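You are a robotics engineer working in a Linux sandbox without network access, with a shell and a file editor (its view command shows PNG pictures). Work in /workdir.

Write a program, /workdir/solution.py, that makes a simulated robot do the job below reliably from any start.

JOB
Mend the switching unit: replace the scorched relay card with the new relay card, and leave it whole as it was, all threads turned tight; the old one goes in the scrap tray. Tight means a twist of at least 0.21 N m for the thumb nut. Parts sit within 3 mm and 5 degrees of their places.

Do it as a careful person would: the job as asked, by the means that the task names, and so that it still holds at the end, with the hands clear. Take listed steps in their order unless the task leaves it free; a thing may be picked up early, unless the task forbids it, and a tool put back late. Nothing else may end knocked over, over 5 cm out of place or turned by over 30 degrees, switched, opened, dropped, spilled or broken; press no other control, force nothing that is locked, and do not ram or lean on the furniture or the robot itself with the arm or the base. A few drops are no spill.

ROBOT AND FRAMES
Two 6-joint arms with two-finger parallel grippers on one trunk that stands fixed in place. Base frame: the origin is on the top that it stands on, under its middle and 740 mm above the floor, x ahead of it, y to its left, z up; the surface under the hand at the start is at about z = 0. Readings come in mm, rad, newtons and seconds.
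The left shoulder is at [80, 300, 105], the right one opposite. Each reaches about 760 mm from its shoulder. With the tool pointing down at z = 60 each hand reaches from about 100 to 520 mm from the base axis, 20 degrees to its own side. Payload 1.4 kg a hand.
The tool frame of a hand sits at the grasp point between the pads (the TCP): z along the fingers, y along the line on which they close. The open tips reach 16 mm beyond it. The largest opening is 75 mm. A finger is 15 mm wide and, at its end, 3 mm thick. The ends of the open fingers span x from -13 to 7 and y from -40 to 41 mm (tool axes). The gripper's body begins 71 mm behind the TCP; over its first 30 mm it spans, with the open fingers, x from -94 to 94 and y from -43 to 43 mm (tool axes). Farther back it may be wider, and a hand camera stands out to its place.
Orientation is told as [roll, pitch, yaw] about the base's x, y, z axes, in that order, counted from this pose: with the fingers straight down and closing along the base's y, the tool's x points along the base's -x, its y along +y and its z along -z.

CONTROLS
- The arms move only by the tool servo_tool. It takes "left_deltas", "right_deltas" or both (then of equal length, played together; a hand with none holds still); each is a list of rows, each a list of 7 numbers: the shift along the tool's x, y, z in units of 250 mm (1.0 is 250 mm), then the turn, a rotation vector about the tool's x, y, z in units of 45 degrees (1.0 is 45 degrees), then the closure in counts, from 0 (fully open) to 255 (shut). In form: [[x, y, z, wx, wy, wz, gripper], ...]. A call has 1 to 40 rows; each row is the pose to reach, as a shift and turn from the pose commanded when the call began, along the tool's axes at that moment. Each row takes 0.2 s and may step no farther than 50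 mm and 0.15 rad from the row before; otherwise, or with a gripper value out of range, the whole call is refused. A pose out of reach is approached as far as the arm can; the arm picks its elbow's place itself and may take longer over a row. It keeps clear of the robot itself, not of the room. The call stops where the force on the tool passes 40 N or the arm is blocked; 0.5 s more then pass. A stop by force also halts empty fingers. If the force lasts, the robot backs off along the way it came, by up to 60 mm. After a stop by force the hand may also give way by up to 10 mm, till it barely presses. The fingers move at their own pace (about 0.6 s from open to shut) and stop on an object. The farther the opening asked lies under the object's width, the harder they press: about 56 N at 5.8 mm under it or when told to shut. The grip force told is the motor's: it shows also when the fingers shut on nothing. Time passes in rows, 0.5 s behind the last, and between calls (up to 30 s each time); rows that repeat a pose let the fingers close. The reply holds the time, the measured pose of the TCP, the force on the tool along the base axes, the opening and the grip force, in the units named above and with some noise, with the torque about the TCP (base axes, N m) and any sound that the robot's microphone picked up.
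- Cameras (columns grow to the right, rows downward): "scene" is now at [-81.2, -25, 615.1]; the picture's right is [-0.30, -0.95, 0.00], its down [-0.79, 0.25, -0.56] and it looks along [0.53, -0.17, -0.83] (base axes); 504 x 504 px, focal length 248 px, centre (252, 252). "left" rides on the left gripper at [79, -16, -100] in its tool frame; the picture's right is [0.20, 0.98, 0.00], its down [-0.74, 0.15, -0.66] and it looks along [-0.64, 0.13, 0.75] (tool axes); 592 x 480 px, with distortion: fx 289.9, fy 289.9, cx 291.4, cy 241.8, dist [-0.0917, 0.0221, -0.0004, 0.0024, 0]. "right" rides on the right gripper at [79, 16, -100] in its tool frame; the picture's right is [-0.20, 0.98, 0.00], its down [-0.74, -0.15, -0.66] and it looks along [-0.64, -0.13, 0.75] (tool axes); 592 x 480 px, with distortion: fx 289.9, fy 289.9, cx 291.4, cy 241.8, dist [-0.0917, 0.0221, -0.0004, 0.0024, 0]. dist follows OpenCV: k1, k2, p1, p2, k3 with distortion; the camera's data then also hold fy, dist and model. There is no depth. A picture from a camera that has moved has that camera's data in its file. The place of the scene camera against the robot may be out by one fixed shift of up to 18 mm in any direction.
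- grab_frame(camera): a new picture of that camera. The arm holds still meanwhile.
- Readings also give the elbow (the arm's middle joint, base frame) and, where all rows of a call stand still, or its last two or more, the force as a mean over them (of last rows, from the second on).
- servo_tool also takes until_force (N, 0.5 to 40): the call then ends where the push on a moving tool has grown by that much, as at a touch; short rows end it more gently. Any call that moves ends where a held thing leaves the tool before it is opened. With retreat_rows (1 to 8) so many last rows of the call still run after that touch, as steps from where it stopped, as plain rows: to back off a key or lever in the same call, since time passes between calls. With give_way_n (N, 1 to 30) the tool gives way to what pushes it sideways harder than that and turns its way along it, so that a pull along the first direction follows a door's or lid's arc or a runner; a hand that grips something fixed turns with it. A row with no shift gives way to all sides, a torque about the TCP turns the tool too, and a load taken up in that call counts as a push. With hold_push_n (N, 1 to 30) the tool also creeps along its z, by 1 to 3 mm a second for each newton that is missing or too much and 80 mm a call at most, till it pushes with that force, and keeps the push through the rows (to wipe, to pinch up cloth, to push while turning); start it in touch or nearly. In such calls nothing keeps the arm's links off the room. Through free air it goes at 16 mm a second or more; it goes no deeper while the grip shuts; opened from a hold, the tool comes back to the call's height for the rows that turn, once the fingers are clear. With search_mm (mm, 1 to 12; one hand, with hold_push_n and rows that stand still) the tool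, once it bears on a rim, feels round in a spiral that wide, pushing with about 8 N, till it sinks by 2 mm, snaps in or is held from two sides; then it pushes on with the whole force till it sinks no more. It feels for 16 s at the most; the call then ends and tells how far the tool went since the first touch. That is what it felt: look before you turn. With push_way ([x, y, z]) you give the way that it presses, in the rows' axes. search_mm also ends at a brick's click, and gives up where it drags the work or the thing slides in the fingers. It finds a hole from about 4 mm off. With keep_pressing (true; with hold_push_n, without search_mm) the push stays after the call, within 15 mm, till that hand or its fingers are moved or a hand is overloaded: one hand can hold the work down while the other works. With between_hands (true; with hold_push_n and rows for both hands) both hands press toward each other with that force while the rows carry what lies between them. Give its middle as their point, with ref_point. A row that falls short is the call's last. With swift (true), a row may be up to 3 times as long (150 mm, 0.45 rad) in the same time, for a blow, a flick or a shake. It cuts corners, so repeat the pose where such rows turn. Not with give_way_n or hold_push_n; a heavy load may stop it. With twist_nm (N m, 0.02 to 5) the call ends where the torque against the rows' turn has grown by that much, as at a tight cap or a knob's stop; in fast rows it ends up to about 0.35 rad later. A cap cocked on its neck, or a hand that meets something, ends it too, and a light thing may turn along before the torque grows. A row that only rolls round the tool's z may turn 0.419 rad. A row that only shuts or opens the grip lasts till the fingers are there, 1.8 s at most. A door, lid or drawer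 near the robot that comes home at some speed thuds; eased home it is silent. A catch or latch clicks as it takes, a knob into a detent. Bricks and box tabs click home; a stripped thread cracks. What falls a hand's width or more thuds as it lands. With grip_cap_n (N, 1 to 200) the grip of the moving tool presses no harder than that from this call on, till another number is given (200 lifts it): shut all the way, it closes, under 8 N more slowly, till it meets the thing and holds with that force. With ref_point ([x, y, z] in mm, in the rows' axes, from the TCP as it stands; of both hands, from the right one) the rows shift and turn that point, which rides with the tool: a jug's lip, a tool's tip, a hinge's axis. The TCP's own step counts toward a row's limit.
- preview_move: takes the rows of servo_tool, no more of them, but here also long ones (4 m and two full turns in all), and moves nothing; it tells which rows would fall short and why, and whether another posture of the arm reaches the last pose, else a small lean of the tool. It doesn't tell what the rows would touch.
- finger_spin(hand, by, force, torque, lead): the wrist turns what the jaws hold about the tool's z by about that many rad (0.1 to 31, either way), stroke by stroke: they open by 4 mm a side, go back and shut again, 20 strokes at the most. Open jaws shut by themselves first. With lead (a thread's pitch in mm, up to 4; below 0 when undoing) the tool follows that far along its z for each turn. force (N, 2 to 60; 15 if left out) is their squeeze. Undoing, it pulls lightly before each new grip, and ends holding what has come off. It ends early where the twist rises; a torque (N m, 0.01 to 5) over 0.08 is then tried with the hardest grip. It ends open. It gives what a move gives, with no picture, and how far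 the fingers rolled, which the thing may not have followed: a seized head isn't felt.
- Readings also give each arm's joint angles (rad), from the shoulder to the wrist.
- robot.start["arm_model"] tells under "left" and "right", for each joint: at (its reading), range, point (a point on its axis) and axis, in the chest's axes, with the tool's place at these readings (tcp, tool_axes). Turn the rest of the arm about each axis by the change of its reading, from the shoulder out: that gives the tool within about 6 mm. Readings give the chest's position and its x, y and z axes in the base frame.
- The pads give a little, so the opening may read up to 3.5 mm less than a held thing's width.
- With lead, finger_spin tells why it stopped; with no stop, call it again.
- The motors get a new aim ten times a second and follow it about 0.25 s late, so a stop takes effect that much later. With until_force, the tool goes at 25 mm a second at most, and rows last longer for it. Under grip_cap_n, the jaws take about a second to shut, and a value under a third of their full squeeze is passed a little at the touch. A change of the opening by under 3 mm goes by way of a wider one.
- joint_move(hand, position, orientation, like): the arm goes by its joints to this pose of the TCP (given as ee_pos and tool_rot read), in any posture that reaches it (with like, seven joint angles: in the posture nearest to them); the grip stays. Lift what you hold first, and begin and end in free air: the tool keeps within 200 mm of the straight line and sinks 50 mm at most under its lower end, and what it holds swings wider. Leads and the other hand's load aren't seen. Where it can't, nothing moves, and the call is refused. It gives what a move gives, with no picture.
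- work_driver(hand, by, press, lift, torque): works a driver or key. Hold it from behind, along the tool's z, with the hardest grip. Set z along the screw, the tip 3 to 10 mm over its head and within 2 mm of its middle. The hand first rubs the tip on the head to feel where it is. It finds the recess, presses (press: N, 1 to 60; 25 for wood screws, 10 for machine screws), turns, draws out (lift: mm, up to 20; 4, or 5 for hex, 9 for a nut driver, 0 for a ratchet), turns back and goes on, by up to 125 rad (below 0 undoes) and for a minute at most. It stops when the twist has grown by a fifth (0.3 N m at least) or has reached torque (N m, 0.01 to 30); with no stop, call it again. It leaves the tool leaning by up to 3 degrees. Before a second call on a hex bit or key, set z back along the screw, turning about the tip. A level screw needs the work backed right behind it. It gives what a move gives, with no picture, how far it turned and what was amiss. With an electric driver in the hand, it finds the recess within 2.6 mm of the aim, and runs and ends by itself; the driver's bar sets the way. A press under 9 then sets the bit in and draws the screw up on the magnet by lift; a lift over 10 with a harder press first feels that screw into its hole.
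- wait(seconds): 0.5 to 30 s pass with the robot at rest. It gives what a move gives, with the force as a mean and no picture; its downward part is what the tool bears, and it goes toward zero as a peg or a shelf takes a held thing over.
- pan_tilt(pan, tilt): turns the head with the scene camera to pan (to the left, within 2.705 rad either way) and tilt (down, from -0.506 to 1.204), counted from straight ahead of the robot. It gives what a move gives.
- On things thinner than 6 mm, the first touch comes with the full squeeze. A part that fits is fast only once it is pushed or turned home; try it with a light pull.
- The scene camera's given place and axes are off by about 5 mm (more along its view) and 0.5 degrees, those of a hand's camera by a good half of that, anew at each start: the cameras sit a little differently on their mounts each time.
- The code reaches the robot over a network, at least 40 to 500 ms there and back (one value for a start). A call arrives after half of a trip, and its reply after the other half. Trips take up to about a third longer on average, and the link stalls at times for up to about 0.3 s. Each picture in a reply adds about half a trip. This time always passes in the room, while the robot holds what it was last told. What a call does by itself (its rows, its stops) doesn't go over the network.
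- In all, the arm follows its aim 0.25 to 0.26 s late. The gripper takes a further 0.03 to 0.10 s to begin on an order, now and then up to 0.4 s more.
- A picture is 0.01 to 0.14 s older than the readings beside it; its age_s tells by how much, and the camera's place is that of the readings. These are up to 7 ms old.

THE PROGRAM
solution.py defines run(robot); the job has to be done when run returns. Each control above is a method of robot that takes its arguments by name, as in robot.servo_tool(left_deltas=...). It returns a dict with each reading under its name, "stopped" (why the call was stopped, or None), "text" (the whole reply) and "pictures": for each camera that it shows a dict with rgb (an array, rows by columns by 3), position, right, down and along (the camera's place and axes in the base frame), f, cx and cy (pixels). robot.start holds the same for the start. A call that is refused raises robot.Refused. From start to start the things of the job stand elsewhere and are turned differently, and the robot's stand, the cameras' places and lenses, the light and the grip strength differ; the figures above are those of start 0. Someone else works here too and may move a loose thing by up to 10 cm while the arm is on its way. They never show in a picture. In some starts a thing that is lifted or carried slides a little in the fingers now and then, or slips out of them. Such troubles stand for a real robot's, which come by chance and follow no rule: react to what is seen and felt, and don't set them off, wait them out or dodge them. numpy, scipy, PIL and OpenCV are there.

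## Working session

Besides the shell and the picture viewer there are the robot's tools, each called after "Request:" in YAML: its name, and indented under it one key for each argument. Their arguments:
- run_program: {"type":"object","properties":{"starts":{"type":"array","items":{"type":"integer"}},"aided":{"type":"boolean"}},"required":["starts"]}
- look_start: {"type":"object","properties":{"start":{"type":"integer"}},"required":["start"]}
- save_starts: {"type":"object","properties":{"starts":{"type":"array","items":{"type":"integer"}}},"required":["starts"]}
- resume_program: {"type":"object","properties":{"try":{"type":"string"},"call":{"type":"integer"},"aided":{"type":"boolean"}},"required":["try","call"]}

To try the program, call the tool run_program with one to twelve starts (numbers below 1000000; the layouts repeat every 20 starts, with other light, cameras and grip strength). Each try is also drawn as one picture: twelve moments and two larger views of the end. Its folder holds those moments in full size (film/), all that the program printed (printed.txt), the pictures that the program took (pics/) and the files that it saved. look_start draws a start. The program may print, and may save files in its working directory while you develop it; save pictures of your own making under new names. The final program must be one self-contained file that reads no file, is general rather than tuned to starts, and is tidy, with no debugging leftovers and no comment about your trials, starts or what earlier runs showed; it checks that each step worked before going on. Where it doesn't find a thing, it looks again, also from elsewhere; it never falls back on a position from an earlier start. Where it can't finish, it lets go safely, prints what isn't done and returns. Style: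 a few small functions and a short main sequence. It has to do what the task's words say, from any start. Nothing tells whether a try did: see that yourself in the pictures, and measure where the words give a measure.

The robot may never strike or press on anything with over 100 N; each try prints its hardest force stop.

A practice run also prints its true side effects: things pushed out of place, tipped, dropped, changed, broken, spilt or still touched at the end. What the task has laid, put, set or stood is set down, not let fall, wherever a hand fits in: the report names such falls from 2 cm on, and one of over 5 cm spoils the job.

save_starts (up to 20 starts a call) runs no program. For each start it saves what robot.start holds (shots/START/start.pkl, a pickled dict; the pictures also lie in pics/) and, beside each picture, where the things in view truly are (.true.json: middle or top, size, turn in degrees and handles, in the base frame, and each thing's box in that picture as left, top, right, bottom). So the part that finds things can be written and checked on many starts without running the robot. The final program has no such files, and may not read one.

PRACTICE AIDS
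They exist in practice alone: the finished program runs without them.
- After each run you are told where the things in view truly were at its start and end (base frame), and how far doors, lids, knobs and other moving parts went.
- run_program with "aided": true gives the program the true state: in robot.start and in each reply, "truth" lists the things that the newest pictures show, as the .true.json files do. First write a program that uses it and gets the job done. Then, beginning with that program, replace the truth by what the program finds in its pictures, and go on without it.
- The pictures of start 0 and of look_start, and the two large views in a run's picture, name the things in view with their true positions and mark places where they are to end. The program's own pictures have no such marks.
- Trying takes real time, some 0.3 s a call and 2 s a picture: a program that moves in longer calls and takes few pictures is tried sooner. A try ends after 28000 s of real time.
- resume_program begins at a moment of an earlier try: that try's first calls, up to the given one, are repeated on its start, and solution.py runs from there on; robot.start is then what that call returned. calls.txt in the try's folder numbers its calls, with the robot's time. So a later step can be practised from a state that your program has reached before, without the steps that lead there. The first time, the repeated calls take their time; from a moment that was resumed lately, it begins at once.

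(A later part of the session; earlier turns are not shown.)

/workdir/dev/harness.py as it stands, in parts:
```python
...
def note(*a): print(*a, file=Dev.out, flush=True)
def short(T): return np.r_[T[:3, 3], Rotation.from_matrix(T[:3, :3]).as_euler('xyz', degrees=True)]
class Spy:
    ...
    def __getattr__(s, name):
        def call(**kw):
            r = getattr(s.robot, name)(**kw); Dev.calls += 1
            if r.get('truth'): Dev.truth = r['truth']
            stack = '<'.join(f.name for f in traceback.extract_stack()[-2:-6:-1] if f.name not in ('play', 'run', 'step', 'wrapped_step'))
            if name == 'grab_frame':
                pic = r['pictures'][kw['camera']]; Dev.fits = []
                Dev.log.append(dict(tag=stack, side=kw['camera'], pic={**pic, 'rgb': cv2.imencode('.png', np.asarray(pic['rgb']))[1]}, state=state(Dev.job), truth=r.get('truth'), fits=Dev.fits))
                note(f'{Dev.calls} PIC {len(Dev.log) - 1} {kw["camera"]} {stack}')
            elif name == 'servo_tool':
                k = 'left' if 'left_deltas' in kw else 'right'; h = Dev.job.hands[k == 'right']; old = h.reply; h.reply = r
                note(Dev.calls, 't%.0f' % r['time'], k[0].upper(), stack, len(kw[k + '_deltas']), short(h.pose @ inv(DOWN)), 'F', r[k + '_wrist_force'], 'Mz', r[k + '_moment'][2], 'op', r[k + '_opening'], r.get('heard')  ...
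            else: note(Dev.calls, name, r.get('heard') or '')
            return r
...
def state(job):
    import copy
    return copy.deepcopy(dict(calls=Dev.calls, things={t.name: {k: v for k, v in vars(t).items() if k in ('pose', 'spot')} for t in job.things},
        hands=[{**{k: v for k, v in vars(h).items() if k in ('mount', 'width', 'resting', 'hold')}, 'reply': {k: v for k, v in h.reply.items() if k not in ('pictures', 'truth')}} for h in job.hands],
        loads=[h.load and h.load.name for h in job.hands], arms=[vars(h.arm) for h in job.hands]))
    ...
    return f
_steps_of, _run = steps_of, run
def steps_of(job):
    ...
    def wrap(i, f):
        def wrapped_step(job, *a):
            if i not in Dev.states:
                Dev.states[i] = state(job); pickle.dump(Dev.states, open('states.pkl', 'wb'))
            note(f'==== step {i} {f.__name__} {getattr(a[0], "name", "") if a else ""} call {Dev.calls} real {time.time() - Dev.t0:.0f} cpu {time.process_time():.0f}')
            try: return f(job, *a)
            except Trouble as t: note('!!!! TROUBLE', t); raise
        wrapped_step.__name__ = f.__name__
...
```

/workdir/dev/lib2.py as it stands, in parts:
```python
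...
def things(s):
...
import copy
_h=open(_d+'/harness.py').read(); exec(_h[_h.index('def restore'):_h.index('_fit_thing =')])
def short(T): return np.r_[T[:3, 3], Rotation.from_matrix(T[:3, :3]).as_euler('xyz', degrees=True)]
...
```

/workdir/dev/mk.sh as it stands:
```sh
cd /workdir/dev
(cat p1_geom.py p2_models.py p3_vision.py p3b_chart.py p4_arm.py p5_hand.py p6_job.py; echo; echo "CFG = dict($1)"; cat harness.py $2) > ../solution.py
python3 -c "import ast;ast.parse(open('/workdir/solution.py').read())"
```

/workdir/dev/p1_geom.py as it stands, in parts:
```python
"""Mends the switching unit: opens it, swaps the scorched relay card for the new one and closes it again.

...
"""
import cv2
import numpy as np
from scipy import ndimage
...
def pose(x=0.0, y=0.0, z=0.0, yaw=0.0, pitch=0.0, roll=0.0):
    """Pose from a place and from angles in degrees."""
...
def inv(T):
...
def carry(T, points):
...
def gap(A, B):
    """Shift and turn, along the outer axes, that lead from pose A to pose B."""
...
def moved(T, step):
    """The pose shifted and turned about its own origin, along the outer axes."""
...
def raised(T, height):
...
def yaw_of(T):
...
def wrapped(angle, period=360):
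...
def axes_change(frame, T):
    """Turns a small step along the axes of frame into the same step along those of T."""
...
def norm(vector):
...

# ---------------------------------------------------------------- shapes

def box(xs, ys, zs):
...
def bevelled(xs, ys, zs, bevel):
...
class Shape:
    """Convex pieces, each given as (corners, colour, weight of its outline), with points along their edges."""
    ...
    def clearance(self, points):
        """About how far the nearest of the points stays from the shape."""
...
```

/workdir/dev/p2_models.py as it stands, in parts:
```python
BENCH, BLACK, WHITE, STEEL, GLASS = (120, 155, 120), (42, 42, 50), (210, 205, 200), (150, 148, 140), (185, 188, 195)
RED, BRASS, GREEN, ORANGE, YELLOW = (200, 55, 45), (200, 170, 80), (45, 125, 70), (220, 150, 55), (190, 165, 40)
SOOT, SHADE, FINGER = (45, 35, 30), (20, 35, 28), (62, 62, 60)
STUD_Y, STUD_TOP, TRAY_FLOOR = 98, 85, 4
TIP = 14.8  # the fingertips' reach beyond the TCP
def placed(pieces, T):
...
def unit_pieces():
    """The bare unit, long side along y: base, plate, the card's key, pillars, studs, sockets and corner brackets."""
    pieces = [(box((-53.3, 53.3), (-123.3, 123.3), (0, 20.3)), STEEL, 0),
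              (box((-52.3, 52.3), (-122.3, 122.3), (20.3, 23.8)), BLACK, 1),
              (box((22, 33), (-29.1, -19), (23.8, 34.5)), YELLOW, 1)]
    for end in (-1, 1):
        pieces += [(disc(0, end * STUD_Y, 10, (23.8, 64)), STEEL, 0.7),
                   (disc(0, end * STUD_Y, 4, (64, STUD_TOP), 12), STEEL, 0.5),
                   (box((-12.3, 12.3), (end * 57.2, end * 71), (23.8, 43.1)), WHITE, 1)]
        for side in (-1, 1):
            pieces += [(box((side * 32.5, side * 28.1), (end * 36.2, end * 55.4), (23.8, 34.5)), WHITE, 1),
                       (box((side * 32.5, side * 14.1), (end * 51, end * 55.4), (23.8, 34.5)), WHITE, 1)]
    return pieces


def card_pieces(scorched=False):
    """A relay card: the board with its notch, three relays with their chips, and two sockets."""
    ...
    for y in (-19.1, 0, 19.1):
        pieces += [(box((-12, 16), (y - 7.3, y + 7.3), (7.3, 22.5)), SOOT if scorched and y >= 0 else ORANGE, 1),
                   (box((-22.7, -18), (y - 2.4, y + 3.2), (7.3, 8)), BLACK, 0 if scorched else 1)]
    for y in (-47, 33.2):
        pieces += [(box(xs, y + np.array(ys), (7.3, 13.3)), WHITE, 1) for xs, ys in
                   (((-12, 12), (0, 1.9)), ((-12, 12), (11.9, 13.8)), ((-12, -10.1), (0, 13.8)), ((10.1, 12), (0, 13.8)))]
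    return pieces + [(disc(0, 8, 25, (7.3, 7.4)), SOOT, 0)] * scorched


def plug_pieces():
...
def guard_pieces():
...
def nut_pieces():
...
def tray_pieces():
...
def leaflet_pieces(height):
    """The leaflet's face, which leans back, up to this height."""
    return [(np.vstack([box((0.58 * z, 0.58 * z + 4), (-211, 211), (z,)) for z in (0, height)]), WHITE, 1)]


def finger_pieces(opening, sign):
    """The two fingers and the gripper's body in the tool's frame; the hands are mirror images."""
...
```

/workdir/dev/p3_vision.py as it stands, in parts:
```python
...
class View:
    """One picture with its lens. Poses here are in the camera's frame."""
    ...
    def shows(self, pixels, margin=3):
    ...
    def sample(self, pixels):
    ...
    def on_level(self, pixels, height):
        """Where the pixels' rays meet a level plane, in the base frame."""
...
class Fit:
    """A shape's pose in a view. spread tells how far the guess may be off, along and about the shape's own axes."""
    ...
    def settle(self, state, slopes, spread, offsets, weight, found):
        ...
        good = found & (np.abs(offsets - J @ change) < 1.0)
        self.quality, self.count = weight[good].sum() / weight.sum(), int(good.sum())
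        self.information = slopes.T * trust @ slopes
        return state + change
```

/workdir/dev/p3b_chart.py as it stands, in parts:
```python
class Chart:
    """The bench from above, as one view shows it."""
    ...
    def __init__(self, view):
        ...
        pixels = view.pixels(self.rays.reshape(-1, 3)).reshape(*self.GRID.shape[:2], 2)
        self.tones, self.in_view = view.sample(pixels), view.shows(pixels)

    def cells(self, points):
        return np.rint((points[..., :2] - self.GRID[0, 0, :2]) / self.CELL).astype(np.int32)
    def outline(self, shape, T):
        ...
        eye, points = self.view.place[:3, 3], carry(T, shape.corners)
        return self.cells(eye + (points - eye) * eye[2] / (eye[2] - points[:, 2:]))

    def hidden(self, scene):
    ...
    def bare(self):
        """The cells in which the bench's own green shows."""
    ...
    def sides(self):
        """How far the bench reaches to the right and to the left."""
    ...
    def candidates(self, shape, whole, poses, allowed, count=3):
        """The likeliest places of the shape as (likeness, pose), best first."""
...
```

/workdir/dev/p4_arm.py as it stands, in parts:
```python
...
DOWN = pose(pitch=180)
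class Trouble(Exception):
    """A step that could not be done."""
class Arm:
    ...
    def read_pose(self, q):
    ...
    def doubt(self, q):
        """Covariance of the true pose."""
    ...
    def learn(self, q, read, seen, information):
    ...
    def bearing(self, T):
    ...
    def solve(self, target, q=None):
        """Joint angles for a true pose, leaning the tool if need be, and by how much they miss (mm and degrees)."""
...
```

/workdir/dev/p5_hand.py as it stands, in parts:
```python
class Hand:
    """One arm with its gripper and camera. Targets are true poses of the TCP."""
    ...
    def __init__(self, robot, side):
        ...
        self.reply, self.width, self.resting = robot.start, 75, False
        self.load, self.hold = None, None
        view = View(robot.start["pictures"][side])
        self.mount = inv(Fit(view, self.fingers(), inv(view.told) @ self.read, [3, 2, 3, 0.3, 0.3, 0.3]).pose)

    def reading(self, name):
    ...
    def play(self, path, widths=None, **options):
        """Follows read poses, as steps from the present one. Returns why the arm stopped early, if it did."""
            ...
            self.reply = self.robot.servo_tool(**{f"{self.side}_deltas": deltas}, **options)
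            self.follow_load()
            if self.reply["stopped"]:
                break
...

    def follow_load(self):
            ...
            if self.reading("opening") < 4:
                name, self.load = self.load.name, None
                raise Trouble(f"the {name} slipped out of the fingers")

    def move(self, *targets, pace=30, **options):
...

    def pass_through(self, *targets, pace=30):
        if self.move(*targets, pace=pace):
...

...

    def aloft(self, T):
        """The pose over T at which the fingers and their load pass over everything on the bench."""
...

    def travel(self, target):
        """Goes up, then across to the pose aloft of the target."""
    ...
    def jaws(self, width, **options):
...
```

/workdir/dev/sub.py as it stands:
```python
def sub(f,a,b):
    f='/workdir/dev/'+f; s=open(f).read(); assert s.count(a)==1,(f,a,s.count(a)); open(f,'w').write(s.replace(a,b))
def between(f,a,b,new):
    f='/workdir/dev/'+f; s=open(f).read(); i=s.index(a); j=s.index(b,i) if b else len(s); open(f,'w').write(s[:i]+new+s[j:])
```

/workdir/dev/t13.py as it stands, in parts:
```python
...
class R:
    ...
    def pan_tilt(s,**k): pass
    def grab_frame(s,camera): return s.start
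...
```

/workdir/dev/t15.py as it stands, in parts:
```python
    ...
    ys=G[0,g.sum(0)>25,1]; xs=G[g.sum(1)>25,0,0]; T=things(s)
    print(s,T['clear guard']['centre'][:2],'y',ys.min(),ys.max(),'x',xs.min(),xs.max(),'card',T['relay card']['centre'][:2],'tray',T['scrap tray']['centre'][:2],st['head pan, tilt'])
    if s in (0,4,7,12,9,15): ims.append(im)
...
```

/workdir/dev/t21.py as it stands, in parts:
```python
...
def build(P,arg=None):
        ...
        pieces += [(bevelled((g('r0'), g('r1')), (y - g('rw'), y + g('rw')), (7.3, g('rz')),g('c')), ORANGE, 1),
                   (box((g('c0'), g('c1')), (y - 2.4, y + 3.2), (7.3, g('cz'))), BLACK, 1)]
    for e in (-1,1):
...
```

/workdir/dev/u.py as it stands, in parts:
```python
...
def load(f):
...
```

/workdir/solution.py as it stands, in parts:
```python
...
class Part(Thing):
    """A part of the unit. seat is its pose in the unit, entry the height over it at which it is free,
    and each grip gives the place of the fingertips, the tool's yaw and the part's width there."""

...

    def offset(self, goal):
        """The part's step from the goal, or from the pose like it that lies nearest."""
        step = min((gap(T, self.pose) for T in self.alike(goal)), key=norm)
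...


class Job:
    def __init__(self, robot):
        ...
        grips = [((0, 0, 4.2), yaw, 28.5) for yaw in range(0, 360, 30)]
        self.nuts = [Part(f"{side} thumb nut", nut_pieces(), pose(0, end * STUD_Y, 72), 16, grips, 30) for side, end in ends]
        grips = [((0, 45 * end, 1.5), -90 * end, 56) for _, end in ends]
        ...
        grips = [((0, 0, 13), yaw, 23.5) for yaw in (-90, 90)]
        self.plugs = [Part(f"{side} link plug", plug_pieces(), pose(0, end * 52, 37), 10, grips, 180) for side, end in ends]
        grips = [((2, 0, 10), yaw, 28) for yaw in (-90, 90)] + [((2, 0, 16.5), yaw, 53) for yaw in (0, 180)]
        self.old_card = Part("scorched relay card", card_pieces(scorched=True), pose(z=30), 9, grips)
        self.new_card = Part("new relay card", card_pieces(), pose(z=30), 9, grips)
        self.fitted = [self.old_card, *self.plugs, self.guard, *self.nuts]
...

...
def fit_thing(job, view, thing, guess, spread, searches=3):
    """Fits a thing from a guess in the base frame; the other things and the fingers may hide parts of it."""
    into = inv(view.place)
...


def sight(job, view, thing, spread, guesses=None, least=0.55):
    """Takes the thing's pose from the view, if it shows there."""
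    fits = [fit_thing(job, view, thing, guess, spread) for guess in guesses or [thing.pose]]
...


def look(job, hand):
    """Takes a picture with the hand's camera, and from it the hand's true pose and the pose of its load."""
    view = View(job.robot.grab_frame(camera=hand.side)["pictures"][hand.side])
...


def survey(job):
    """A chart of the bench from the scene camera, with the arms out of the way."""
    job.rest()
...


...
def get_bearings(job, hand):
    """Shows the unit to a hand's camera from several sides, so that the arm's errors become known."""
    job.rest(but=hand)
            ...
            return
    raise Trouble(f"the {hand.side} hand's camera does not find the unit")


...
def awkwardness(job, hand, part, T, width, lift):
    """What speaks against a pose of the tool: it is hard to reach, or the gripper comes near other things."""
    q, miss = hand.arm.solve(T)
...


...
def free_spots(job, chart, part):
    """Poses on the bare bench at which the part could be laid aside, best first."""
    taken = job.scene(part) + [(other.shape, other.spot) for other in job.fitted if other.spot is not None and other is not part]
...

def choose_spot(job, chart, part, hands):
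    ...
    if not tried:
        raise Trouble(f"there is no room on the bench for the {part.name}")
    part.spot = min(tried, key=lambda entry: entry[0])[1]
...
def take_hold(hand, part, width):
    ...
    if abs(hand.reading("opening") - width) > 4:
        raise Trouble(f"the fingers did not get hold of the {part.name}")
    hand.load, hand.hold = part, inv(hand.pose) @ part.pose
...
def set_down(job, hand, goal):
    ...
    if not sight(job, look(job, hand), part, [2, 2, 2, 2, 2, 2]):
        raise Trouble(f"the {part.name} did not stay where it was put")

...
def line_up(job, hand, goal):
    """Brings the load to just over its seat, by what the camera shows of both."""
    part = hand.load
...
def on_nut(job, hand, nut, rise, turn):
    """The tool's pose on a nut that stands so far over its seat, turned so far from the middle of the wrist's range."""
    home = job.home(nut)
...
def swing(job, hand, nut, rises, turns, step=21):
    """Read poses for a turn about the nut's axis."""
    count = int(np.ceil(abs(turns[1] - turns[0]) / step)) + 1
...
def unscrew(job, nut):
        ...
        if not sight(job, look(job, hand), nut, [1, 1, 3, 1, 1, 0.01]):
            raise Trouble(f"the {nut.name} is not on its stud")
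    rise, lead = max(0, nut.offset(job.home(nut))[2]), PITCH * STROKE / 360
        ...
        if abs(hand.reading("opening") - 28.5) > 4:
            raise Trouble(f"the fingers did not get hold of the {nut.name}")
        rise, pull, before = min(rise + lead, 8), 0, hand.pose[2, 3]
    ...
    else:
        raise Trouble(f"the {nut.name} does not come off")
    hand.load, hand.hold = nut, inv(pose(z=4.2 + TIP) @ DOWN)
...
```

```bash
cd /workdir/dev; cp p6_job.py old_p6.txt; python3 - <<'E'
from sub import *
sub('p2_models.py','(box((-12, 16), (y - 7.3, y + 7.3), (7.3, 22.5)), SOOT','(bevelled((-12, 16.1), (y - 7.45, y + 7.45), (7.3, 23.2), 0.85), SOOT')
sub('p2_models.py','box((-22.7, -18), (y - 2.4, y + 3.2), (7.3, 8))','box((-22.9, -18), (y - 2.4, y + 3.2), (7.3, 8.2))')
sub('p2_models.py','(7.3, 13.3)','(7.3, 13.4)')
sub('p2_models.py','(((-12, 12), (0, 1.9)), ((-12, 12), (11.9, 13.8)), ((-12, -10.1), (0, 13.8)), ((10.1, 12), (0, 13.8)))','(((-12, 12), (0, 1.75)), ((-12, 12), (12.05, 13.8)), ((-12, -10.25), (0, 13.8)), ((10.25, 12), (0, 13.8)))')
sub('p2_models.py','(20, 35, 28)','(30, 35, 35)')
sub('p2_models.py',''', BLACK, 1),
              (box((22, 33), (-29.1, -19), (23.8, 34.5)), YELLOW, 1)]''',''', BLACK, 1)]''')
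sub('p2_models.py',"base, plate, the card's key, pillars","base, plate, pillars")
sub('p2_models.py','RED, BRASS, GREEN, ORANGE, YELLOW = (200, 55, 45), (200, 170, 80), (45, 125, 70), (220, 150, 55), (190, 165, 40)','RED, BRASS, GREEN, ORANGE = (200, 55, 45), (200, 170, 80), (45, 125, 70), (220, 150, 55)')
sub('p2_models.py','''    """The leaflet's face, which leans back, up to this height."""
    return [(np.vstack([box((0.58 * z, 0.58 * z + 4), (-211, 211), (z,)) for z in (0, height)]), WHITE, 1)]''','''    """The leaflet, which leans back, and the room under it, up to this height."""
    return [(np.vstack([box((0.58 * z, 0.58 * height + 4), (-211, 211), (z,)) for z in (0, height)]), WHITE, 1)]''')
sub('p3_vision.py','''        self.quality, self.count = weight[good].sum() / weight.sum(), int(good.sum())
''','''        by_axis = (weight * good) @ slopes[:, :2] ** 2 / (weight @ slopes[:, :2] ** 2 + 1)
        self.quality, self.count = min(weight[good].sum() / weight.sum(), 2 * by_axis.min()), int(good.sum())
''')
sub('p3b_chart.py','eye[2] / (eye[2] - points[:, 2:]))','eye[2] / np.maximum(eye[2] - points[:, 2:], 20))')
sub('p3b_chart.py','''        self.tones, self.in_view = view.sample(pixels), view.shows(pixels)
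''','''        self.tones, self.in_view = view.sample(pixels), view.shows(pixels)
        self.middle = view.on_level([view.K[:2, 2] * (1, 0.5 if view.foreground else 1)], 0)[0, :2]
''')
between('p5_hand.py','    def pass_through','    def aloft','''    def fail(self, what, where=None):
        """Ends the step, and keeps the pose in mind so that the next try takes another."""
        self.mishaps.append(self.pose if where is None else where)
        raise Trouble(f"the {self.side} hand {what}")

    def pass_through(self, *targets, pace=30):
        if self.move(*targets, pace=pace) or norm(gap(self.pose, targets[-1])[:3]) > 25:
            self.fail("was held up on its way", targets[-1])

    def go(self, target, within=0.8, pace=15):
        """Moves through free air, and makes up for what the soft arm falls short by."""
        for _ in range(3):
            self.pass_through(target, pace=pace)
            if norm(gap(self.pose, target)) < within:
                break
        if norm(gap(self.pose, target)[:3]) > 9:
            self.fail("did not get to its place", target)

''')
sub('p5_hand.py','''        self.load, self.hold = None, None
''','''        self.load, self.hold, self.mishaps, self.heard = None, None, [], ""
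''')
sub('p5_hand.py','''            self.follow_load()
            if self.reply''','''            self.heard += str(self.reply.get("heard") or "")
            self.follow_load()
            if self.reply''')
sub('p5_hand.py','''                name, self.load = self.load.name, None
                raise Trouble(f"the {name} slipped out of the fingers")''','''                part, self.load = self.load, None
                part.lose("slipped out of the fingers")''')
E
cat > p6_job.py <<'E'
# ---------------------------------------------------------------- the things of the job

class Thing:
    """Something on the bench. period is the turn after which it looks the same, berth how far the gripper keeps off."""

    def __init__(self, name, pieces, period=360, clear=False, berth=4):
        self.name, self.shape, self.period, self.berth, self.pose = name, Shape(pieces, clear=clear), period, berth, None

    def alike(self, T):
        return [T @ pose(yaw=yaw) for yaw in range(0, 360, self.period)]


class Part(Thing):
    """A part of the unit. seat is its pose in the unit, entry the height over it at which it is free,
    and each grip gives the place of the fingertips, the tool's yaw and the part's width there."""

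    def __init__(self, name, pieces, seat, entry, grips, period=360, clear=False):
        super().__init__(name, pieces, period, clear)
        self.seat, self.entry, self.grips, self.round = seat, entry, grips, period < 90
        self.spot, self.lost = None, False

    def offset(self, goal):
        """The part's step from the goal, or from the pose like it that lies nearest."""
        step = min((gap(T, self.pose) for T in self.alike(goal)), key=norm)
        return step * [1, 1, 1, 1, 1, not self.round]

    def proud(self, goal):
        """How far the corner that is raised most stands over where it would be at the goal."""
        return np.max(carry(self.pose, self.shape.corners)[:, 2] - carry(goal, self.shape.corners)[:, 2])

    def lose(self, how):
        self.lost = True
        raise Trouble(f"the {self.name} {how}")


class Job:
    def __init__(self, robot):
        self.robot, self.hands = robot, [Hand(robot, "left"), Hand(robot, "right")]
        self.chart = Chart(View(robot.start["pictures"]["scene"]))
        self.sides = self.chart.sides()
        self.unit = Thing("switching unit", unit_pieces())
        self.tray = Thing("scrap tray", tray_pieces(), 180)
        self.leaflet = Thing("leaflet", leaflet_pieces(265), berth=15)
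        ends = (("left", 1), ("right", -1))
        grips = [((0, 0, NUT_GRIP), yaw, 28.5) for yaw in range(0, 360, 30)]
        self.nuts = [Part(f"{side} thumb nut", nut_pieces(), pose(0, end * STUD_Y, 72), 16, grips, 30) for side, end in ends]
        grips = [((0, 45 * end, 1.5), -90 * end, 56) for _, end in ends]
        self.guard = Part("guard", guard_pieces(), pose(z=64), 24, grips, 180, clear=True)
        grips = [((0, 0, 13), yaw, 23.5) for yaw in (-90, 90)]
        self.plugs = [Part(f"{side} link plug", plug_pieces(), pose(0, end * 52, 37), 10, grips, 180) for side, end in ends]
        grips = [((2, 0, 10), yaw, 28) for yaw in (-90, 90)] + [((2, 0, 16.5), yaw, 53) for yaw in (0, 180)]
        self.old_card = Part("scorched relay card", card_pieces(scorched=True), pose(z=30), 9, grips)
        self.new_card = Part("new relay card", card_pieces(), pose(z=30), 9, grips)
        self.fitted = [self.old_card, *self.plugs, self.guard, *self.nuts]
        self.things = [self.unit, self.tray, self.leaflet, self.new_card, *self.fitted]

    def home(self, part):
        return self.unit.pose @ part.seat

    def seated(self, part):
        step = part.offset(self.home(part))
        return not part.lost and not self.holder(part) and norm(step[:2]) < 5 and abs(step[2]) < part.entry

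    def holder(self, part):
        return next((hand for hand in self.hands if hand.load is part), None)

    def nearest_hand(self, T):
        return min(self.hands, key=lambda hand: norm(T[:2, 3] - hand.arm.foot))

    def known(self, *but):
        return [thing for thing in self.things if thing.pose is not None and thing not in but]

    def scene(self, *but):
        return [(thing.shape, thing.pose) for thing in self.known(*but)]

    def rest(self, but=None):
        for hand in self.hands:
            if hand is not but:
                hand.rest(self.sides)


# ---------------------------------------------------------------- seeing

def fit_thing(job, view, thing, guess, spread, searches=3):
    """Fits a thing from a guess in the base frame; the other things and the fingers may hide parts of it."""
    into = inv(view.place)
    others = [(shape, into @ T) for shape, T in job.scene(thing)] + view.foreground
    return Fit(view, thing.shape, into @ guess, spread, others, searches)


def sight(job, view, thing, spread, guesses=None, least=0.55):
    """Takes the thing's pose from the view, if it shows there."""
    fits = [fit_thing(job, view, thing, guess, spread) for guess in guesses or [thing.pose]]
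    best = max(fits, key=lambda fit: fit.quality * (fit.count > 20))
    if best.quality < least or best.count <= 20:
        return False
    thing.pose = view.place @ best.pose
    return True


def look(job, hand):
    """Takes a picture with the hand's camera, and from it the hand's true pose and the pose of its load."""
    view = View(job.robot.grab_frame(camera=hand.side)["pictures"][hand.side])
    view.place, view.foreground = hand.pose @ hand.mount, [(hand.fingers(), inv(hand.mount))]
    if hand.load:
        spread = axes_change(hand.pose @ pose(z=10), hand.load.pose) * [2.5, 0.7, 2.5, 1, 4, 1]
        view.shows_load = sight(job, view, hand.load, spread, least=0.62) or sight(job, view, hand.load, 3 * spread, least=0.5)
        hand.hold = inv(hand.pose) @ hand.load.pose
    if job.unit.pose is not None:
        change = axes_change(pose(*hand.pose[:3, 3]), job.unit.pose)
        fit = fit_thing(job, view, job.unit, job.unit.pose, 1.3 * change @ np.linalg.cholesky(hand.arm.doubt(hand.q)))
        view.shows_unit = fit.quality > 0.55 and fit.count > 100
        if view.shows_unit:
            hand.arm.learn(hand.q, hand.read, job.unit.pose @ inv(hand.mount @ fit.pose), change.T @ fit.information @ change)
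            view.place = hand.pose @ hand.mount
            hand.follow_load()
    return view


def survey(job):
    """A chart of the bench from the scene camera, with the arms out of the way."""
    job.rest()
    view = View(job.robot.grab_frame(camera="scene")["pictures"]["scene"])
    if job.unit.pose is not None:
        fit = fit_thing(job, view, job.unit, job.unit.pose, [4, 4, 4, 0.2, 0.2, 0.2])
        if fit.quality > 0.6:
            view.place = job.unit.pose @ inv(fit.pose)
    job.chart = Chart(view)
    return job.chart


def charts(job, thing):
    """Charts from the scene camera, then from the hands' cameras over the thing's last place and all over the bench."""
    yield survey(job)
    places = [pose(x, y) for x, y in ((300, 170), (300, -170), (370, 0), (180, 0), (330, 350), (330, -350))]
    for place in [thing.pose] * (thing.pose is not None) + places:
        for turn in (-70, 70):
            stands = [(hand, pose(*place[:2, 3], 150, hand.arm.bearing(place) + turn) @ DOWN) for hand in job.hands]
            cost, hand, stand = min(((awkwardness(job, hand, thing, T, 60), hand, T) for hand, T in stands), key=first)
            if cost < HARD:
                job.rest(but=hand)
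                hand.pass_through(hand.aloft(hand.pose), stand)
                yield Chart(look(job, hand))


def likely_poses(job, chart, thing, shape, yaws):
    """Where a thing that stands on the bench seems to be, likeliest first."""
    allowed, place = chart.in_view & ~chart.hidden(job.scene(thing)), chart.middle
    for _ in range(2):
        found = chart.candidates(shape, thing.shape, [pose(*place, 0, yaw) for yaw in yaws], allowed)
        place = found[0][1][:2, 3] if found[0][0] > 0.3 else place
    return [T for likeness, T in found if likeness > 0.5]


def locate(job, thing, sources, shape=None, yaws=range(-90, 90, 10)):
    """Takes the pose of a large thing from the first of the charts that shows it."""
    for chart in sources:
        for thing.pose in likely_poses(job, chart, thing, shape or thing.shape, yaws):
            sight(job, chart.view, thing, [8, 8, 0.01, 0.01, 0.01, 6], least=0.3)
            return True
    return False


def find(job, thing, shape=None):
    if not locate(job, thing, charts(job, thing), shape):
        raise Trouble(f"the {thing.name} is nowhere to be seen")


def find_things(job):
    job.robot.pan_tilt(pan=0, tilt=1.0)
    closed = unit_pieces() + placed(card_pieces(scorched=True), job.old_card.seat)
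    closed = [piece for piece in closed if np.ptp(piece[0], axis=0).max() > 25]
    closed += [(carry(job.guard.seat, job.guard.shape.corners), (125, 130, 130), 0)]
    closed += [piece for nut in job.nuts for piece in placed(nut_pieces()[:1], nut.seat)]
    find(job, job.unit, Shape(closed))
    for part in job.fitted:
        part.pose = job.home(part)
    locate(job, job.leaflet, [job.chart], Shape(leaflet_pieces(15)), range(-44, 45, 2))
    for thing in (job.tray, job.new_card):
        find(job, thing)
    choose_spot(job, job.guard)


def get_bearings(job, hand):
    """Shows the unit to a hand's camera from several sides, so that the arm's errors become known."""
    job.rest(but=hand)
    sightings = 0
    for x, y, yaw in ((0, 40, 0), (-20, 90, 80), (0, 70, -70), (-30, 20, -30), (0, 100, 30), (20, 60, 0)):
        place = job.unit.pose @ pose(x, y * hand.sign)
        hand.travel(pose(*place[:3, 3], hand.arm.bearing(place) + (yaw + 20) * hand.sign) @ DOWN)
        hand.jaws(75)
        sightings += look(job, hand).shows_unit
        if sightings == 3:
            return
    raise Trouble(f"the {hand.side} hand's camera does not find the unit")


# ---------------------------------------------------------------- planning

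Plan = namedtuple("Plan", "cost hand grip width goal")
HARD = 45  # the awkwardness beyond which another way is sought


def awkwardness(job, hand, part, T, width):
    """What speaks against a pose of the tool: it is hard to reach, or the gripper comes near other things."""
    q, miss = hand.arm.solve(T)
    aloft = raised(T, max(0, hand.TRAVEL_LEVEL + 25 - T[2, 3]))
    reach = norm(T[:2, 3] - hand.arm.foot)
    cost = 10 * miss + 10 * hand.arm.solve(aloft, q)[1] + 10 * max(0, abs(q[5]) - 1.6)
    cost += max(0, 240 - reach) / 10 + max(0, reach - 400) / 30 + max(0, -hand.sign * hand.arm.bearing(T) - 72) / 2
    cost += sum(25 for mishap in hand.mishaps if norm(gap(mishap, T) * [1, 1, 0.2, 1, 1, 1]) < 20)
    points = gripper_points(width + 14, hand.sign)
    for post in [(0, 0)] + [other.arm.foot for other in job.hands]:
        cost += 2 * max(0, 75 - norm(carry(hand.arm.read_pose(q), points)[:, :2] - post).min())
    points = carry(T, points)
    cost += 2 * max(0, job.sides[0] + 35 - points[:, 1].min(), points[:, 1].max() + 35 - job.sides[1])
    cost += 4 * max(0, -points[:, 2].min())
    return cost + sum(4 * max(0, thing.berth - thing.shape.clearance(carry(inv(thing.pose), points))) for thing in job.known(part))


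def grips_on(job, part):
    """The ways to hold the part, as (cost, hand, the tool's pose in the part's frame, width)."""
    if hand := job.holder(part):
        return [(0, hand, inv(hand.hold), float(hand.reading("opening")))]
    return [(abs(lean) / 4 + 8 * (tips[2] > 15), hand, raised(pose(*tips, yaw, lean), abs(lean) / 10) @ DOWN @ pose(z=-TIP), width)
            for lean in ((0,) if part.round else (0, -14, 14, -26, 26)) for tips, yaw, width in part.grips
            for hand in ([job.nearest_hand(part.pose)] if part.round and job.seated(part) else job.hands)]


def best_plan(job, part, start, goals):
    """The hand and grip that take the part from the start to one of the goals most easily."""
    best = Plan(np.inf, *[None] * 4)
    for cost, hand, grip, width in grips_on(job, part):
        cost += 2 * hand.resting
        if cost < best.cost and (cost := cost + awkwardness(job, hand, part, start @ grip, width)) < best.cost:
            best = min(best, *[Plan(cost + awkwardness(job, hand, part, goal @ grip, width) + norm(gap(start, goal)[3:]) / 45,
                                    hand, grip, width, goal) for goal in goals], key=first)
    return best


def free_spots(job, part):
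    """Poses on the bare bench at which the part could be laid aside, best first."""
    chart, home, spots = job.chart, job.home(part), []
    taken = job.scene(part) + [(other.shape, other.spot) for other in job.fitted if other.spot is not None and other is not part]
    room = ndimage.distance_transform_edt(chart.bare() & ~chart.hidden(taken)) * chart.CELL
    size = part.shape.corners.max(0)
    footprint = box(np.linspace(-size[0], size[0], 3), np.linspace(-size[1], size[1], 9), (0,))
    places = chart.GRID[30:150:4, 80:-80:4].reshape(-1, 3)
    for turn in (0,) if part.round else (0, -30, 30, -60, 60, 90):
        cells = chart.cells(places[:, None] + carry(pose(yaw=yaw_of(home) + turn), footprint)).clip(0)
        margin = room[cells[..., 0], cells[..., 1]].min(1)
        cost = norm(places - carry(job.unit.pose, part.seat[:3, 3] - (110, 0, 0))) + abs(turn) + 5 * np.maximum(0, 30 - margin)
        spots += [(cost[k], pose(*places[k], yaw_of(home) + turn)) for k in np.flatnonzero(margin > 18)]
    return [T for _, T in sorted(spots, key=first)]


def choose_spot(job, part, goals=None):
    """Picks a spot to which the part is easily brought, and from which it is easily brought on to the goals."""
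    tried = []
    for spot in free_spots(job, part):
        if all(norm(spot[:2, 3] - T[:2, 3]) + abs(yaw_of(inv(T) @ spot)) > 40 for _, T in tried):
            cost = best_plan(job, part, part.pose, part.alike(spot)).cost + len(tried) / 2
            tried.append((cost + (best_plan(job, part, spot, goals).cost if goals else 0), spot))
            if min(tried, key=first)[0] < 8 + len(tried) / 2 or len(tried) == 60:
                break
    if not tried:
        raise Trouble(f"there is no room on the bench for the {part.name}")
    part.spot = min(tried, key=first)[1]


# ---------------------------------------------------------------- handling

def close_look(job, part, goals):
    """Looks for the part from just over where it should be."""
    _, hand, grip, _, _ = best_plan(job, part, part.pose, goals)
    job.rest(but=hand)
    hand.width = 75
    hand.travel(part.pose @ grip)
    hand.go(raised(part.pose @ grip, 50), within=5)
    guesses = [part.pose @ pose(yaw=yaw) for yaw in ((0, 180) if part.period == 360 else (0,))]
    return sight(job, look(job, hand), part, [1.5, 1.5, 1, 1, 1, 1] if job.seated(part) else [7, 7, 4, 6, 6, 7], guesses, 0.6)


def search(job, part, goals):
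    last = part.pose
    for chart in charts(job, part):
        for guess in likely_poses(job, chart, part, part.shape, range(0, min(part.period, 180), 10)):
            part.pose = min(part.alike(guess), key=lambda T: norm(gap(last, T)))
            if close_look(job, part, goals):
                part.lost = False
                return
    part.pose = last
    part.lose("is nowhere to be seen")


def pick(job, part, goals):
    """Takes the part up, unless it is held already, so that it can be brought to one of the goals."""
    if job.holder(part):
        return best_plan(job, part, part.pose, goals)
    if part.lost or not close_look(job, part, goals):
        search(job, part, goals)
    plan = best_plan(job, part, part.pose, goals)
    if plan.cost > HARD and goals[0][2, 3] > 0 and not job.seated(part):
        lay_aside(job, part, goals)
        plan = best_plan(job, part, part.pose, goals)
    reach_round(job, plan.hand, part, plan.grip, plan.width)
    take_hold(job, plan.hand, part, plan.width)
    return plan


def reach_round(job, hand, part, grip, width):
    """Brings the open fingers to both sides of the part, with a last look on the way."""
    job.rest(but=hand)
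    hand.width = min(75, width + 18)
    over = part.pose @ grip
    over[2, 3] = carry(part.pose, part.shape.corners)[:, 2].max() + TIP + 7
    if norm(gap(hand.pose, over) * [1, 1, 0, 1, 1, 1]) > 30:
        hand.travel(over)
    hand.go(over, within=1.5)
    if not sight(job, look(job, hand), part, [1, 1, 0.7, 0.7, 0.7, 1] if job.seated(part) else [2.5, 2.5, 1.5, 2, 2, 2.5]):
        part.lose("is no longer where it was")
    hand.go(part.pose @ grip, within=1, pace=8)


def take_hold(job, hand, part, width):
    """Shuts the fingers on the part and lifts it slowly till it is free."""
    hand.jaws(0)
    try:
        if abs(hand.reading("opening") - width) > 4:
            hand.fail(f"did not get hold of the {part.name}")
        hand.load, hand.hold = part, inv(hand.pose) @ part.pose
        if not look(job, hand).shows_load:
            part.lose("does not lie right between the fingers")
        hand.go(raised(hand.pose, part.entry + 10), within=5, pace=5)
    except Trouble:
        let_go(hand)
        raise


def let_go(hand):
    hand.load = None
    hand.jaws(hand.reading("opening") + 16)
    hand.pass_through(raised(hand.pose, 30), pace=15)


def hover(job, hand, goal):
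    """Holds the load over the goal and looks."""
    if norm(hand.load.offset(goal) * [1, 1, 0, 1, 1, 1]) > 20:
        hand.travel(goal @ inv(hand.hold))
    hand.go(raised(goal, 38) @ inv(hand.hold), within=5)
    return look(job, hand)


def set_down(job, hand, goal):
    """Stands the load on what is under it, and sees that it stays there."""
    part = hand.load
    hand.go(raised(goal, 7) @ inv(hand.hold), within=2, pace=10)
    for _ in range(3):
        before = part.pose[2, 3]
        hand.move(raised(goal, -10) @ inv(hand.hold), pace=2.5, until_force=6)
        if part.pose[2, 3] < goal[2, 3] + 1.5 or part.pose[2, 3] > before - 1:
            break
    let_go(hand)
    view = look(job, hand)
    if not sight(job, view, part, [3, 3, 2, 2, 2, 3], [pose(*part.pose[:2, 3], goal[2, 3], yaw_of(part.pose))]):
        part.lose("did not stay where it was put")
    return view


def lay_aside(job, part, goals=None):
    if not job.holder(part):
        survey(job)
    choose_spot(job, part, goals)
    if part.round and job.seated(part):
        unscrew(job, part)
    plan = pick(job, part, part.alike(part.spot))
    hover(job, plan.hand, plan.goal)
    set_down(job, plan.hand, plan.goal)


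def scrap(job, card):
    find(job, job.tray)
    beds = job.tray.alike(raised(job.tray.pose, TRAY_FLOOR))
    if job.seated(card) and close_look(job, card, beds) and abs(card.offset(job.home(card))[5]) > 90:
        job.new_card.seat = card.seat = card.seat @ pose(yaw=180)
    plan = pick(job, card, beds)
    bed = inv(job.tray.pose) @ plan.goal
    for spread in ([8, 8, 2, 0.01, 0.01, 4], [2, 2, 1, 0.01, 0.01, 1]):
        if not sight(job, hover(job, plan.hand, job.tray.pose @ bed), job.tray, spread, least=0.4):
            raise Trouble("the scrap tray is no longer where it was")
    view = set_down(job, plan.hand, job.tray.pose @ bed)
    if not sight(job, view, job.tray, [4, 4, 2, 0.01, 0.01, 2], least=0.4):
        raise Trouble(f"the {card.name} is not seen to lie in the scrap tray")


def line_up(job, hand, goal):
    """Brings the load to just over its seat, by what the camera shows of both."""
    part = hand.load
    if norm(part.offset(goal)[:2]) > 10:
        hand.travel(goal @ inv(hand.hold))
    for height in (12, 0, 0, 0):
        hand.go(raised(goal, part.entry + height) @ inv(hand.hold), within=3 if height else 0.7)
        view = look(job, hand)
        if not (view.shows_unit and view.shows_load):
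            hand.fail(f"does not see both the {part.name} and its seat")
        if not height and norm(part.offset(goal) * [1, 1, 0, 0.3, 0.3, 1]) < 0.8:
            break


def press_home(job, hand, goal):
    """Lowers the load into its seat; where it catches on a rim, it is eased round till it sinks. Tells whether it is in."""
    part, hand.heard = hand.load, ""
    depth = 13 if part in job.plugs else 5
    hand.move(raised(goal, -depth) @ inv(hand.hold), pace=3)
    look(job, hand)
    if part.proud(goal) > 1.5 and "snap" not in hand.heard:
        middle = moved(hand.read, -part.offset(goal)[:2])
        hand.play([moved(middle, (2 + k / 5) * np.array([np.cos(k), np.sin(k)])) for k in range(14)] + [middle])
    hand.play([raised(hand.read, depth + part.offset(goal)[2] - 1)])
    look(job, hand)
    return "snap" in hand.heard if part in job.plugs else part.proud(goal) < 2.6


def put_in(job, part, short=0):
    """Brings the part into its seat, or to so far short of it."""
    home = job.home(part)
    _, hand, _, _, goal = pick(job, part, part.alike(home) if part.round else [home])
    for _ in range(4):
        line_up(job, hand, goal)
        if press_home(job, hand, raised(goal, short)):
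            break
    else:
        hand.fail(f"cannot get the {part.name} into its seat")
    let_go(hand)
    if not sight(job, look(job, hand), part, [0.7, 0.7, 1.5, 2, 2, 2], [raised(goal, short), part.pose]):
        part.lose("did not stay in its seat")
    if part.proud(goal) > short + 2.8 or norm(part.offset(goal) * [1, 1, 0, 0, 0, 0.6]) > 2.8:
        raise Trouble(f"the {part.name} does not sit right")


# ---------------------------------------------------------------- thumb nuts

THREAD, END, LEAD = 7.3, 105, 1.25 * 210 / 360  # a nut's travel, half a stroke in degrees and its travel in a stroke
TIGHT, WRIST_FRICTION = 0.21, 0.14  # N m


def on_nut(job, hand, nut, rise, turn):
    """The tool's pose on a nut that stands so far over its seat, turned so far from the middle of the wrist's range."""
    home = job.home(nut)
    return pose(*home[:2, 3], home[2, 3] + rise + NUT_GRIP + TIP, hand.arm.bearing(home) + turn) @ DOWN


def swing(job, hand, nut, rises, turns, step=21):
    """Read poses for a turn about the nut's axis."""
    count = int(np.ceil(abs(turns[1] - turns[0]) / step)) + 1
    return [hand.arm.read_pose(hand.arm.solve(on_nut(job, hand, nut, rise, turn))[0])
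            for rise, turn in zip(np.linspace(*rises, count), np.linspace(*turns, count))][1:]


def rise_of(job, hand, nut, turns):
    """How far the nut stands over its seat, as seen from the sides given."""
    job.rest(but=hand)
    hand.width = 48
    hand.travel(on_nut(job, hand, nut, 0, turns[0]))
    for turn in turns:
        hand.go(on_nut(job, hand, nut, 25, turn), within=4)
        if not sight(job, look(job, hand), nut, [0.7, 0.7, 4, 2, 2, 0.01], [raised(job.home(nut), THREAD / 2)]):
            nut.lose("is not on its stud")
    return max(0, nut.offset(job.home(nut))[2])


def grip_nut(job, hand, nut, rise, turn):
    hand.go(on_nut(job, hand, nut, rise, turn), within=1.5)
    hand.jaws(0)
    if abs(hand.reading("opening") - 28.5) > 4:
        let_go(hand)
        raise Trouble(f"the fingers did not get hold of the {nut.name}")


def unscrew(job, nut):
    """Turns the nut, stroke by stroke, till a light pull lifts it off its stud."""
    hand = job.nearest_hand(nut.pose)
    rise = rise_of(job, hand, nut, (END, -END))
    for _ in range(16):
        grip_nut(job, hand, nut, rise, -END)
        hand.play(swing(job, hand, nut, (rise, rise + LEAD), (-END, END)), swift=True)
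        rise, pull, before = min(rise + LEAD, THREAD + 0.5), 0, hand.pose[2, 3]
        if rise > THREAD:
            hand.play([raised(hand.read, height) for height in (5, 10, 15)])
            pull = 15 - (hand.pose[2, 3] - before)
            if pull < 7:
                hand.load, hand.hold = nut, inv(pose(z=NUT_GRIP + TIP) @ DOWN)
                return hand.go(on_nut(job, hand, nut, 28, END), within=4, pace=5)
        back = swing(job, hand, nut, (rise - pull,) * 2, (END, -END))
        hand.play([raised(hand.read, -pull)] * 2 + back, [0, 48] + [48] * len(back), swift=True)
    raise Trouble(f"the {nut.name} does not come off")


def bears_twist(hand):
    """Whether the gripped nut stands up to more than the twist that counts as tight."""
    hand.play([moved(hand.read, [0, 0, 0, 0, 0, -turn]) for turn in (4, 8, 8, 8)])
    return hand.reading("moment")[2] > TIGHT + WRIST_FRICTION


def screw_on(job, nut):
    """Sets the nut on its stud and turns it down, pressing lightly at first and slowly at the end, till it is tight."""
    if not job.seated(nut):
        put_in(job, nut, short=THREAD)
    hand, tight = job.nearest_hand(nut.pose), False
    rise = rise_of(job, hand, nut, (-END, END))
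    for _ in range(15):
        grip_nut(job, hand, nut, rise, END)
        press, swift = 3 * (rise > THREAD - 1.5), rise > 1.8
        stroke = swing(job, hand, nut, (rise - press, rise - press - LEAD), (END, -END), 21 if swift else 7)
        if hand.play(stroke, swift=swift, twist_nm=2 * TIGHT) and (tight := bears_twist(hand)):
            break
        rise = max(rise - LEAD, 0)
        back = swing(job, hand, nut, (rise, rise), (wrapped(yaw_of(hand.pose) - hand.arm.bearing(nut.pose)), END))
        hand.play([raised(hand.read, press)] + [raised(T, press) for T in back], [48] * (len(back) + 1), swift=True)
    let_go(hand)
    if rise_of(job, hand, nut, (-60, 60)) > 1.5 or not tight:
        if tight:
            unscrew(job, nut)
        raise Trouble(f"the {nut.name} is not down tight")


# ---------------------------------------------------------------- the job

def steps_of(job):
    return [("finding the unit, the tray and the new card", find_things),
            *[(f"finding the {hand.side} hand's bearings", get_bearings, hand) for hand in job.hands],
            *[(f"taking off the {part.name}", lay_aside, part) for part in (*job.nuts, job.guard, *job.plugs)],
            ("scrapping the scorched relay card", scrap, job.old_card),
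            *[(f"putting in the {part.name}", put_in, part) for part in (job.new_card, *job.plugs, job.guard)],
            *[(f"screwing on the {nut.name}", screw_on, nut) for nut in job.nuts]]


def clear_hands(job):
    for hand in job.hands:
        if hand.load:
            lay_aside(job, hand.load)
    job.rest()


def persist(job, step, *what):
    """Does a step, starting it anew after a mishap, every other time with empty hands. Tells whether it is done."""
    for failures in range(6):
        try:
            if failures in (2, 4):
                clear_hands(job)
            step(job, *what)
            return True
        except (Trouble, job.robot.Refused) as trouble:
            print(f"Mishap: {trouble}.")
    return False


def run(robot):
    job = Job(robot)
    steps = steps_of(job)
    while steps and persist(job, *steps[0][1:]):
        steps.pop(0)
    persist(job, clear_hands)
    print("Not done: " + "; ".join(step[0] for step in steps) if steps else "The switching unit is mended.")


E
python3 - <<'E'
from sub import *
sub('p1_geom.py','import cv2\n','from collections import namedtuple\n\nimport cv2\n')
sub('p1_geom.py','''# ---------------------------------------------------------------- shapes''','''def first(entry):
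    return entry[0]


# ---------------------------------------------------------------- shapes''')
sub('p2_models.py','STUD_Y, STUD_TOP, TRAY_FLOOR = 98, 85, 4','STUD_Y, STUD_TOP, TRAY_FLOOR, NUT_GRIP = 98, 85, 4, 4.2')
open('p2_models.py','a').write('''def gripper_points(opening, sign):
    """Points all over the fingers, the gripper's body and the camera, in the tool's frame."""
    rings = np.array([corners.reshape(2, 4, 3) for corners, _, _ in finger_pieces(opening, sign)[:-1]])
    fingers = np.linspace(rings[:, 0], rings[:, 1], 4).reshape(-1, 3)
    body = box(np.linspace(-94, 10, 5), np.linspace(-62, 62, 5), (-68,))
    return np.vstack([fingers, body, box((45, 75, 105), sign * np.array([-15, 16, 45]), (-80,))])


''')
sub('harness.py',"('pose', 'spot')","('pose', 'spot', 'lost', 'seat')")
sub('harness.py',"('mount', 'width', 'resting', 'hold')","('mount', 'width', 'resting', 'hold', 'mishaps')")
sub('harness.py',"""            except Trouble as t: note('!!!! TROUBLE', t); raise""","""            except (Trouble, job.robot.Refused) as t: note('!!!! TROUBLE', t); raise""")
sub('harness.py',"""_steps_of, _run =""","""_best_plan, _search = best_plan, search
def best_plan(job, part, start, goals):
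    p = _best_plan(job, part, start, goals)
    if traceback.extract_stack()[-2].name == 'pick': note('     plan', part.name, round(p.cost, 1), p.hand.side, short(p.grip @ inv(DOWN)), short(p.goal))
    return p
def search(job, part, *a):
    note('!!!! SEARCH', part.name); print('search', part.name); return _search(job, part, *a)
_steps_of, _run =""")
E
cat t13.py
```

```text
from lib2 import *
class R:
    def __init__(s,st): s.start=st
    def pan_tilt(s,**k): pass
    def grab_frame(s,camera): return s.start
ims=[]
for s in map(int,sys.argv[1].split(',')):
    t0=time.time(); job=Job(R(pickle.load(open(f'/workdir/shots/{s}/start.pkl','rb'))))
    for h in job.hands: h.resting=True
    try: find_things(job)
    except Trouble as t: print(t)
    T=things(s); print(s,'leaf',job.leaflet.pose is not None and ((job.leaflet.pose@pose(94))[:2,3]-T['leaflet']['centre'][:2],yaw_of(job.leaflet.pose)-90-T['leaflet']['yaw']),time.time()-t0)
    if len(sys.argv)>2: continue
    ch=survey(job)
    for p in (job.guard,*job.nuts,*job.plugs):
        hs=[nut_hand(job,p)] if p.round else job.hands
        choose_spot(job,ch,p,hs); c,h,g,w,e=best_grip(job,p,p.alike(p.spot),hs); print('  ',p.name,p.spot[:2,3],round(yaw_of(p.spot)),'%.1f'%c,h.side,round(180-tilt_of(g)),'%.1f'%(time.time()-t0)); p.pose=p.spot
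    for p,G in ((job.old_card,job.tray.pose is not None and job.tray.alike(job.tray.pose)),(job.new_card,[job.home(job.new_card)])):
        if G and p.pose is not None:
            for o in (job.guard,*job.nuts,*job.plugs): o.pose=o.spot
            c,h,g,w,e=best_grip(job,p,G,job.hands); print('  ',p.name,'%.1f'%c,h.side,w,round(180-tilt_of(g))); p.pose=e
```

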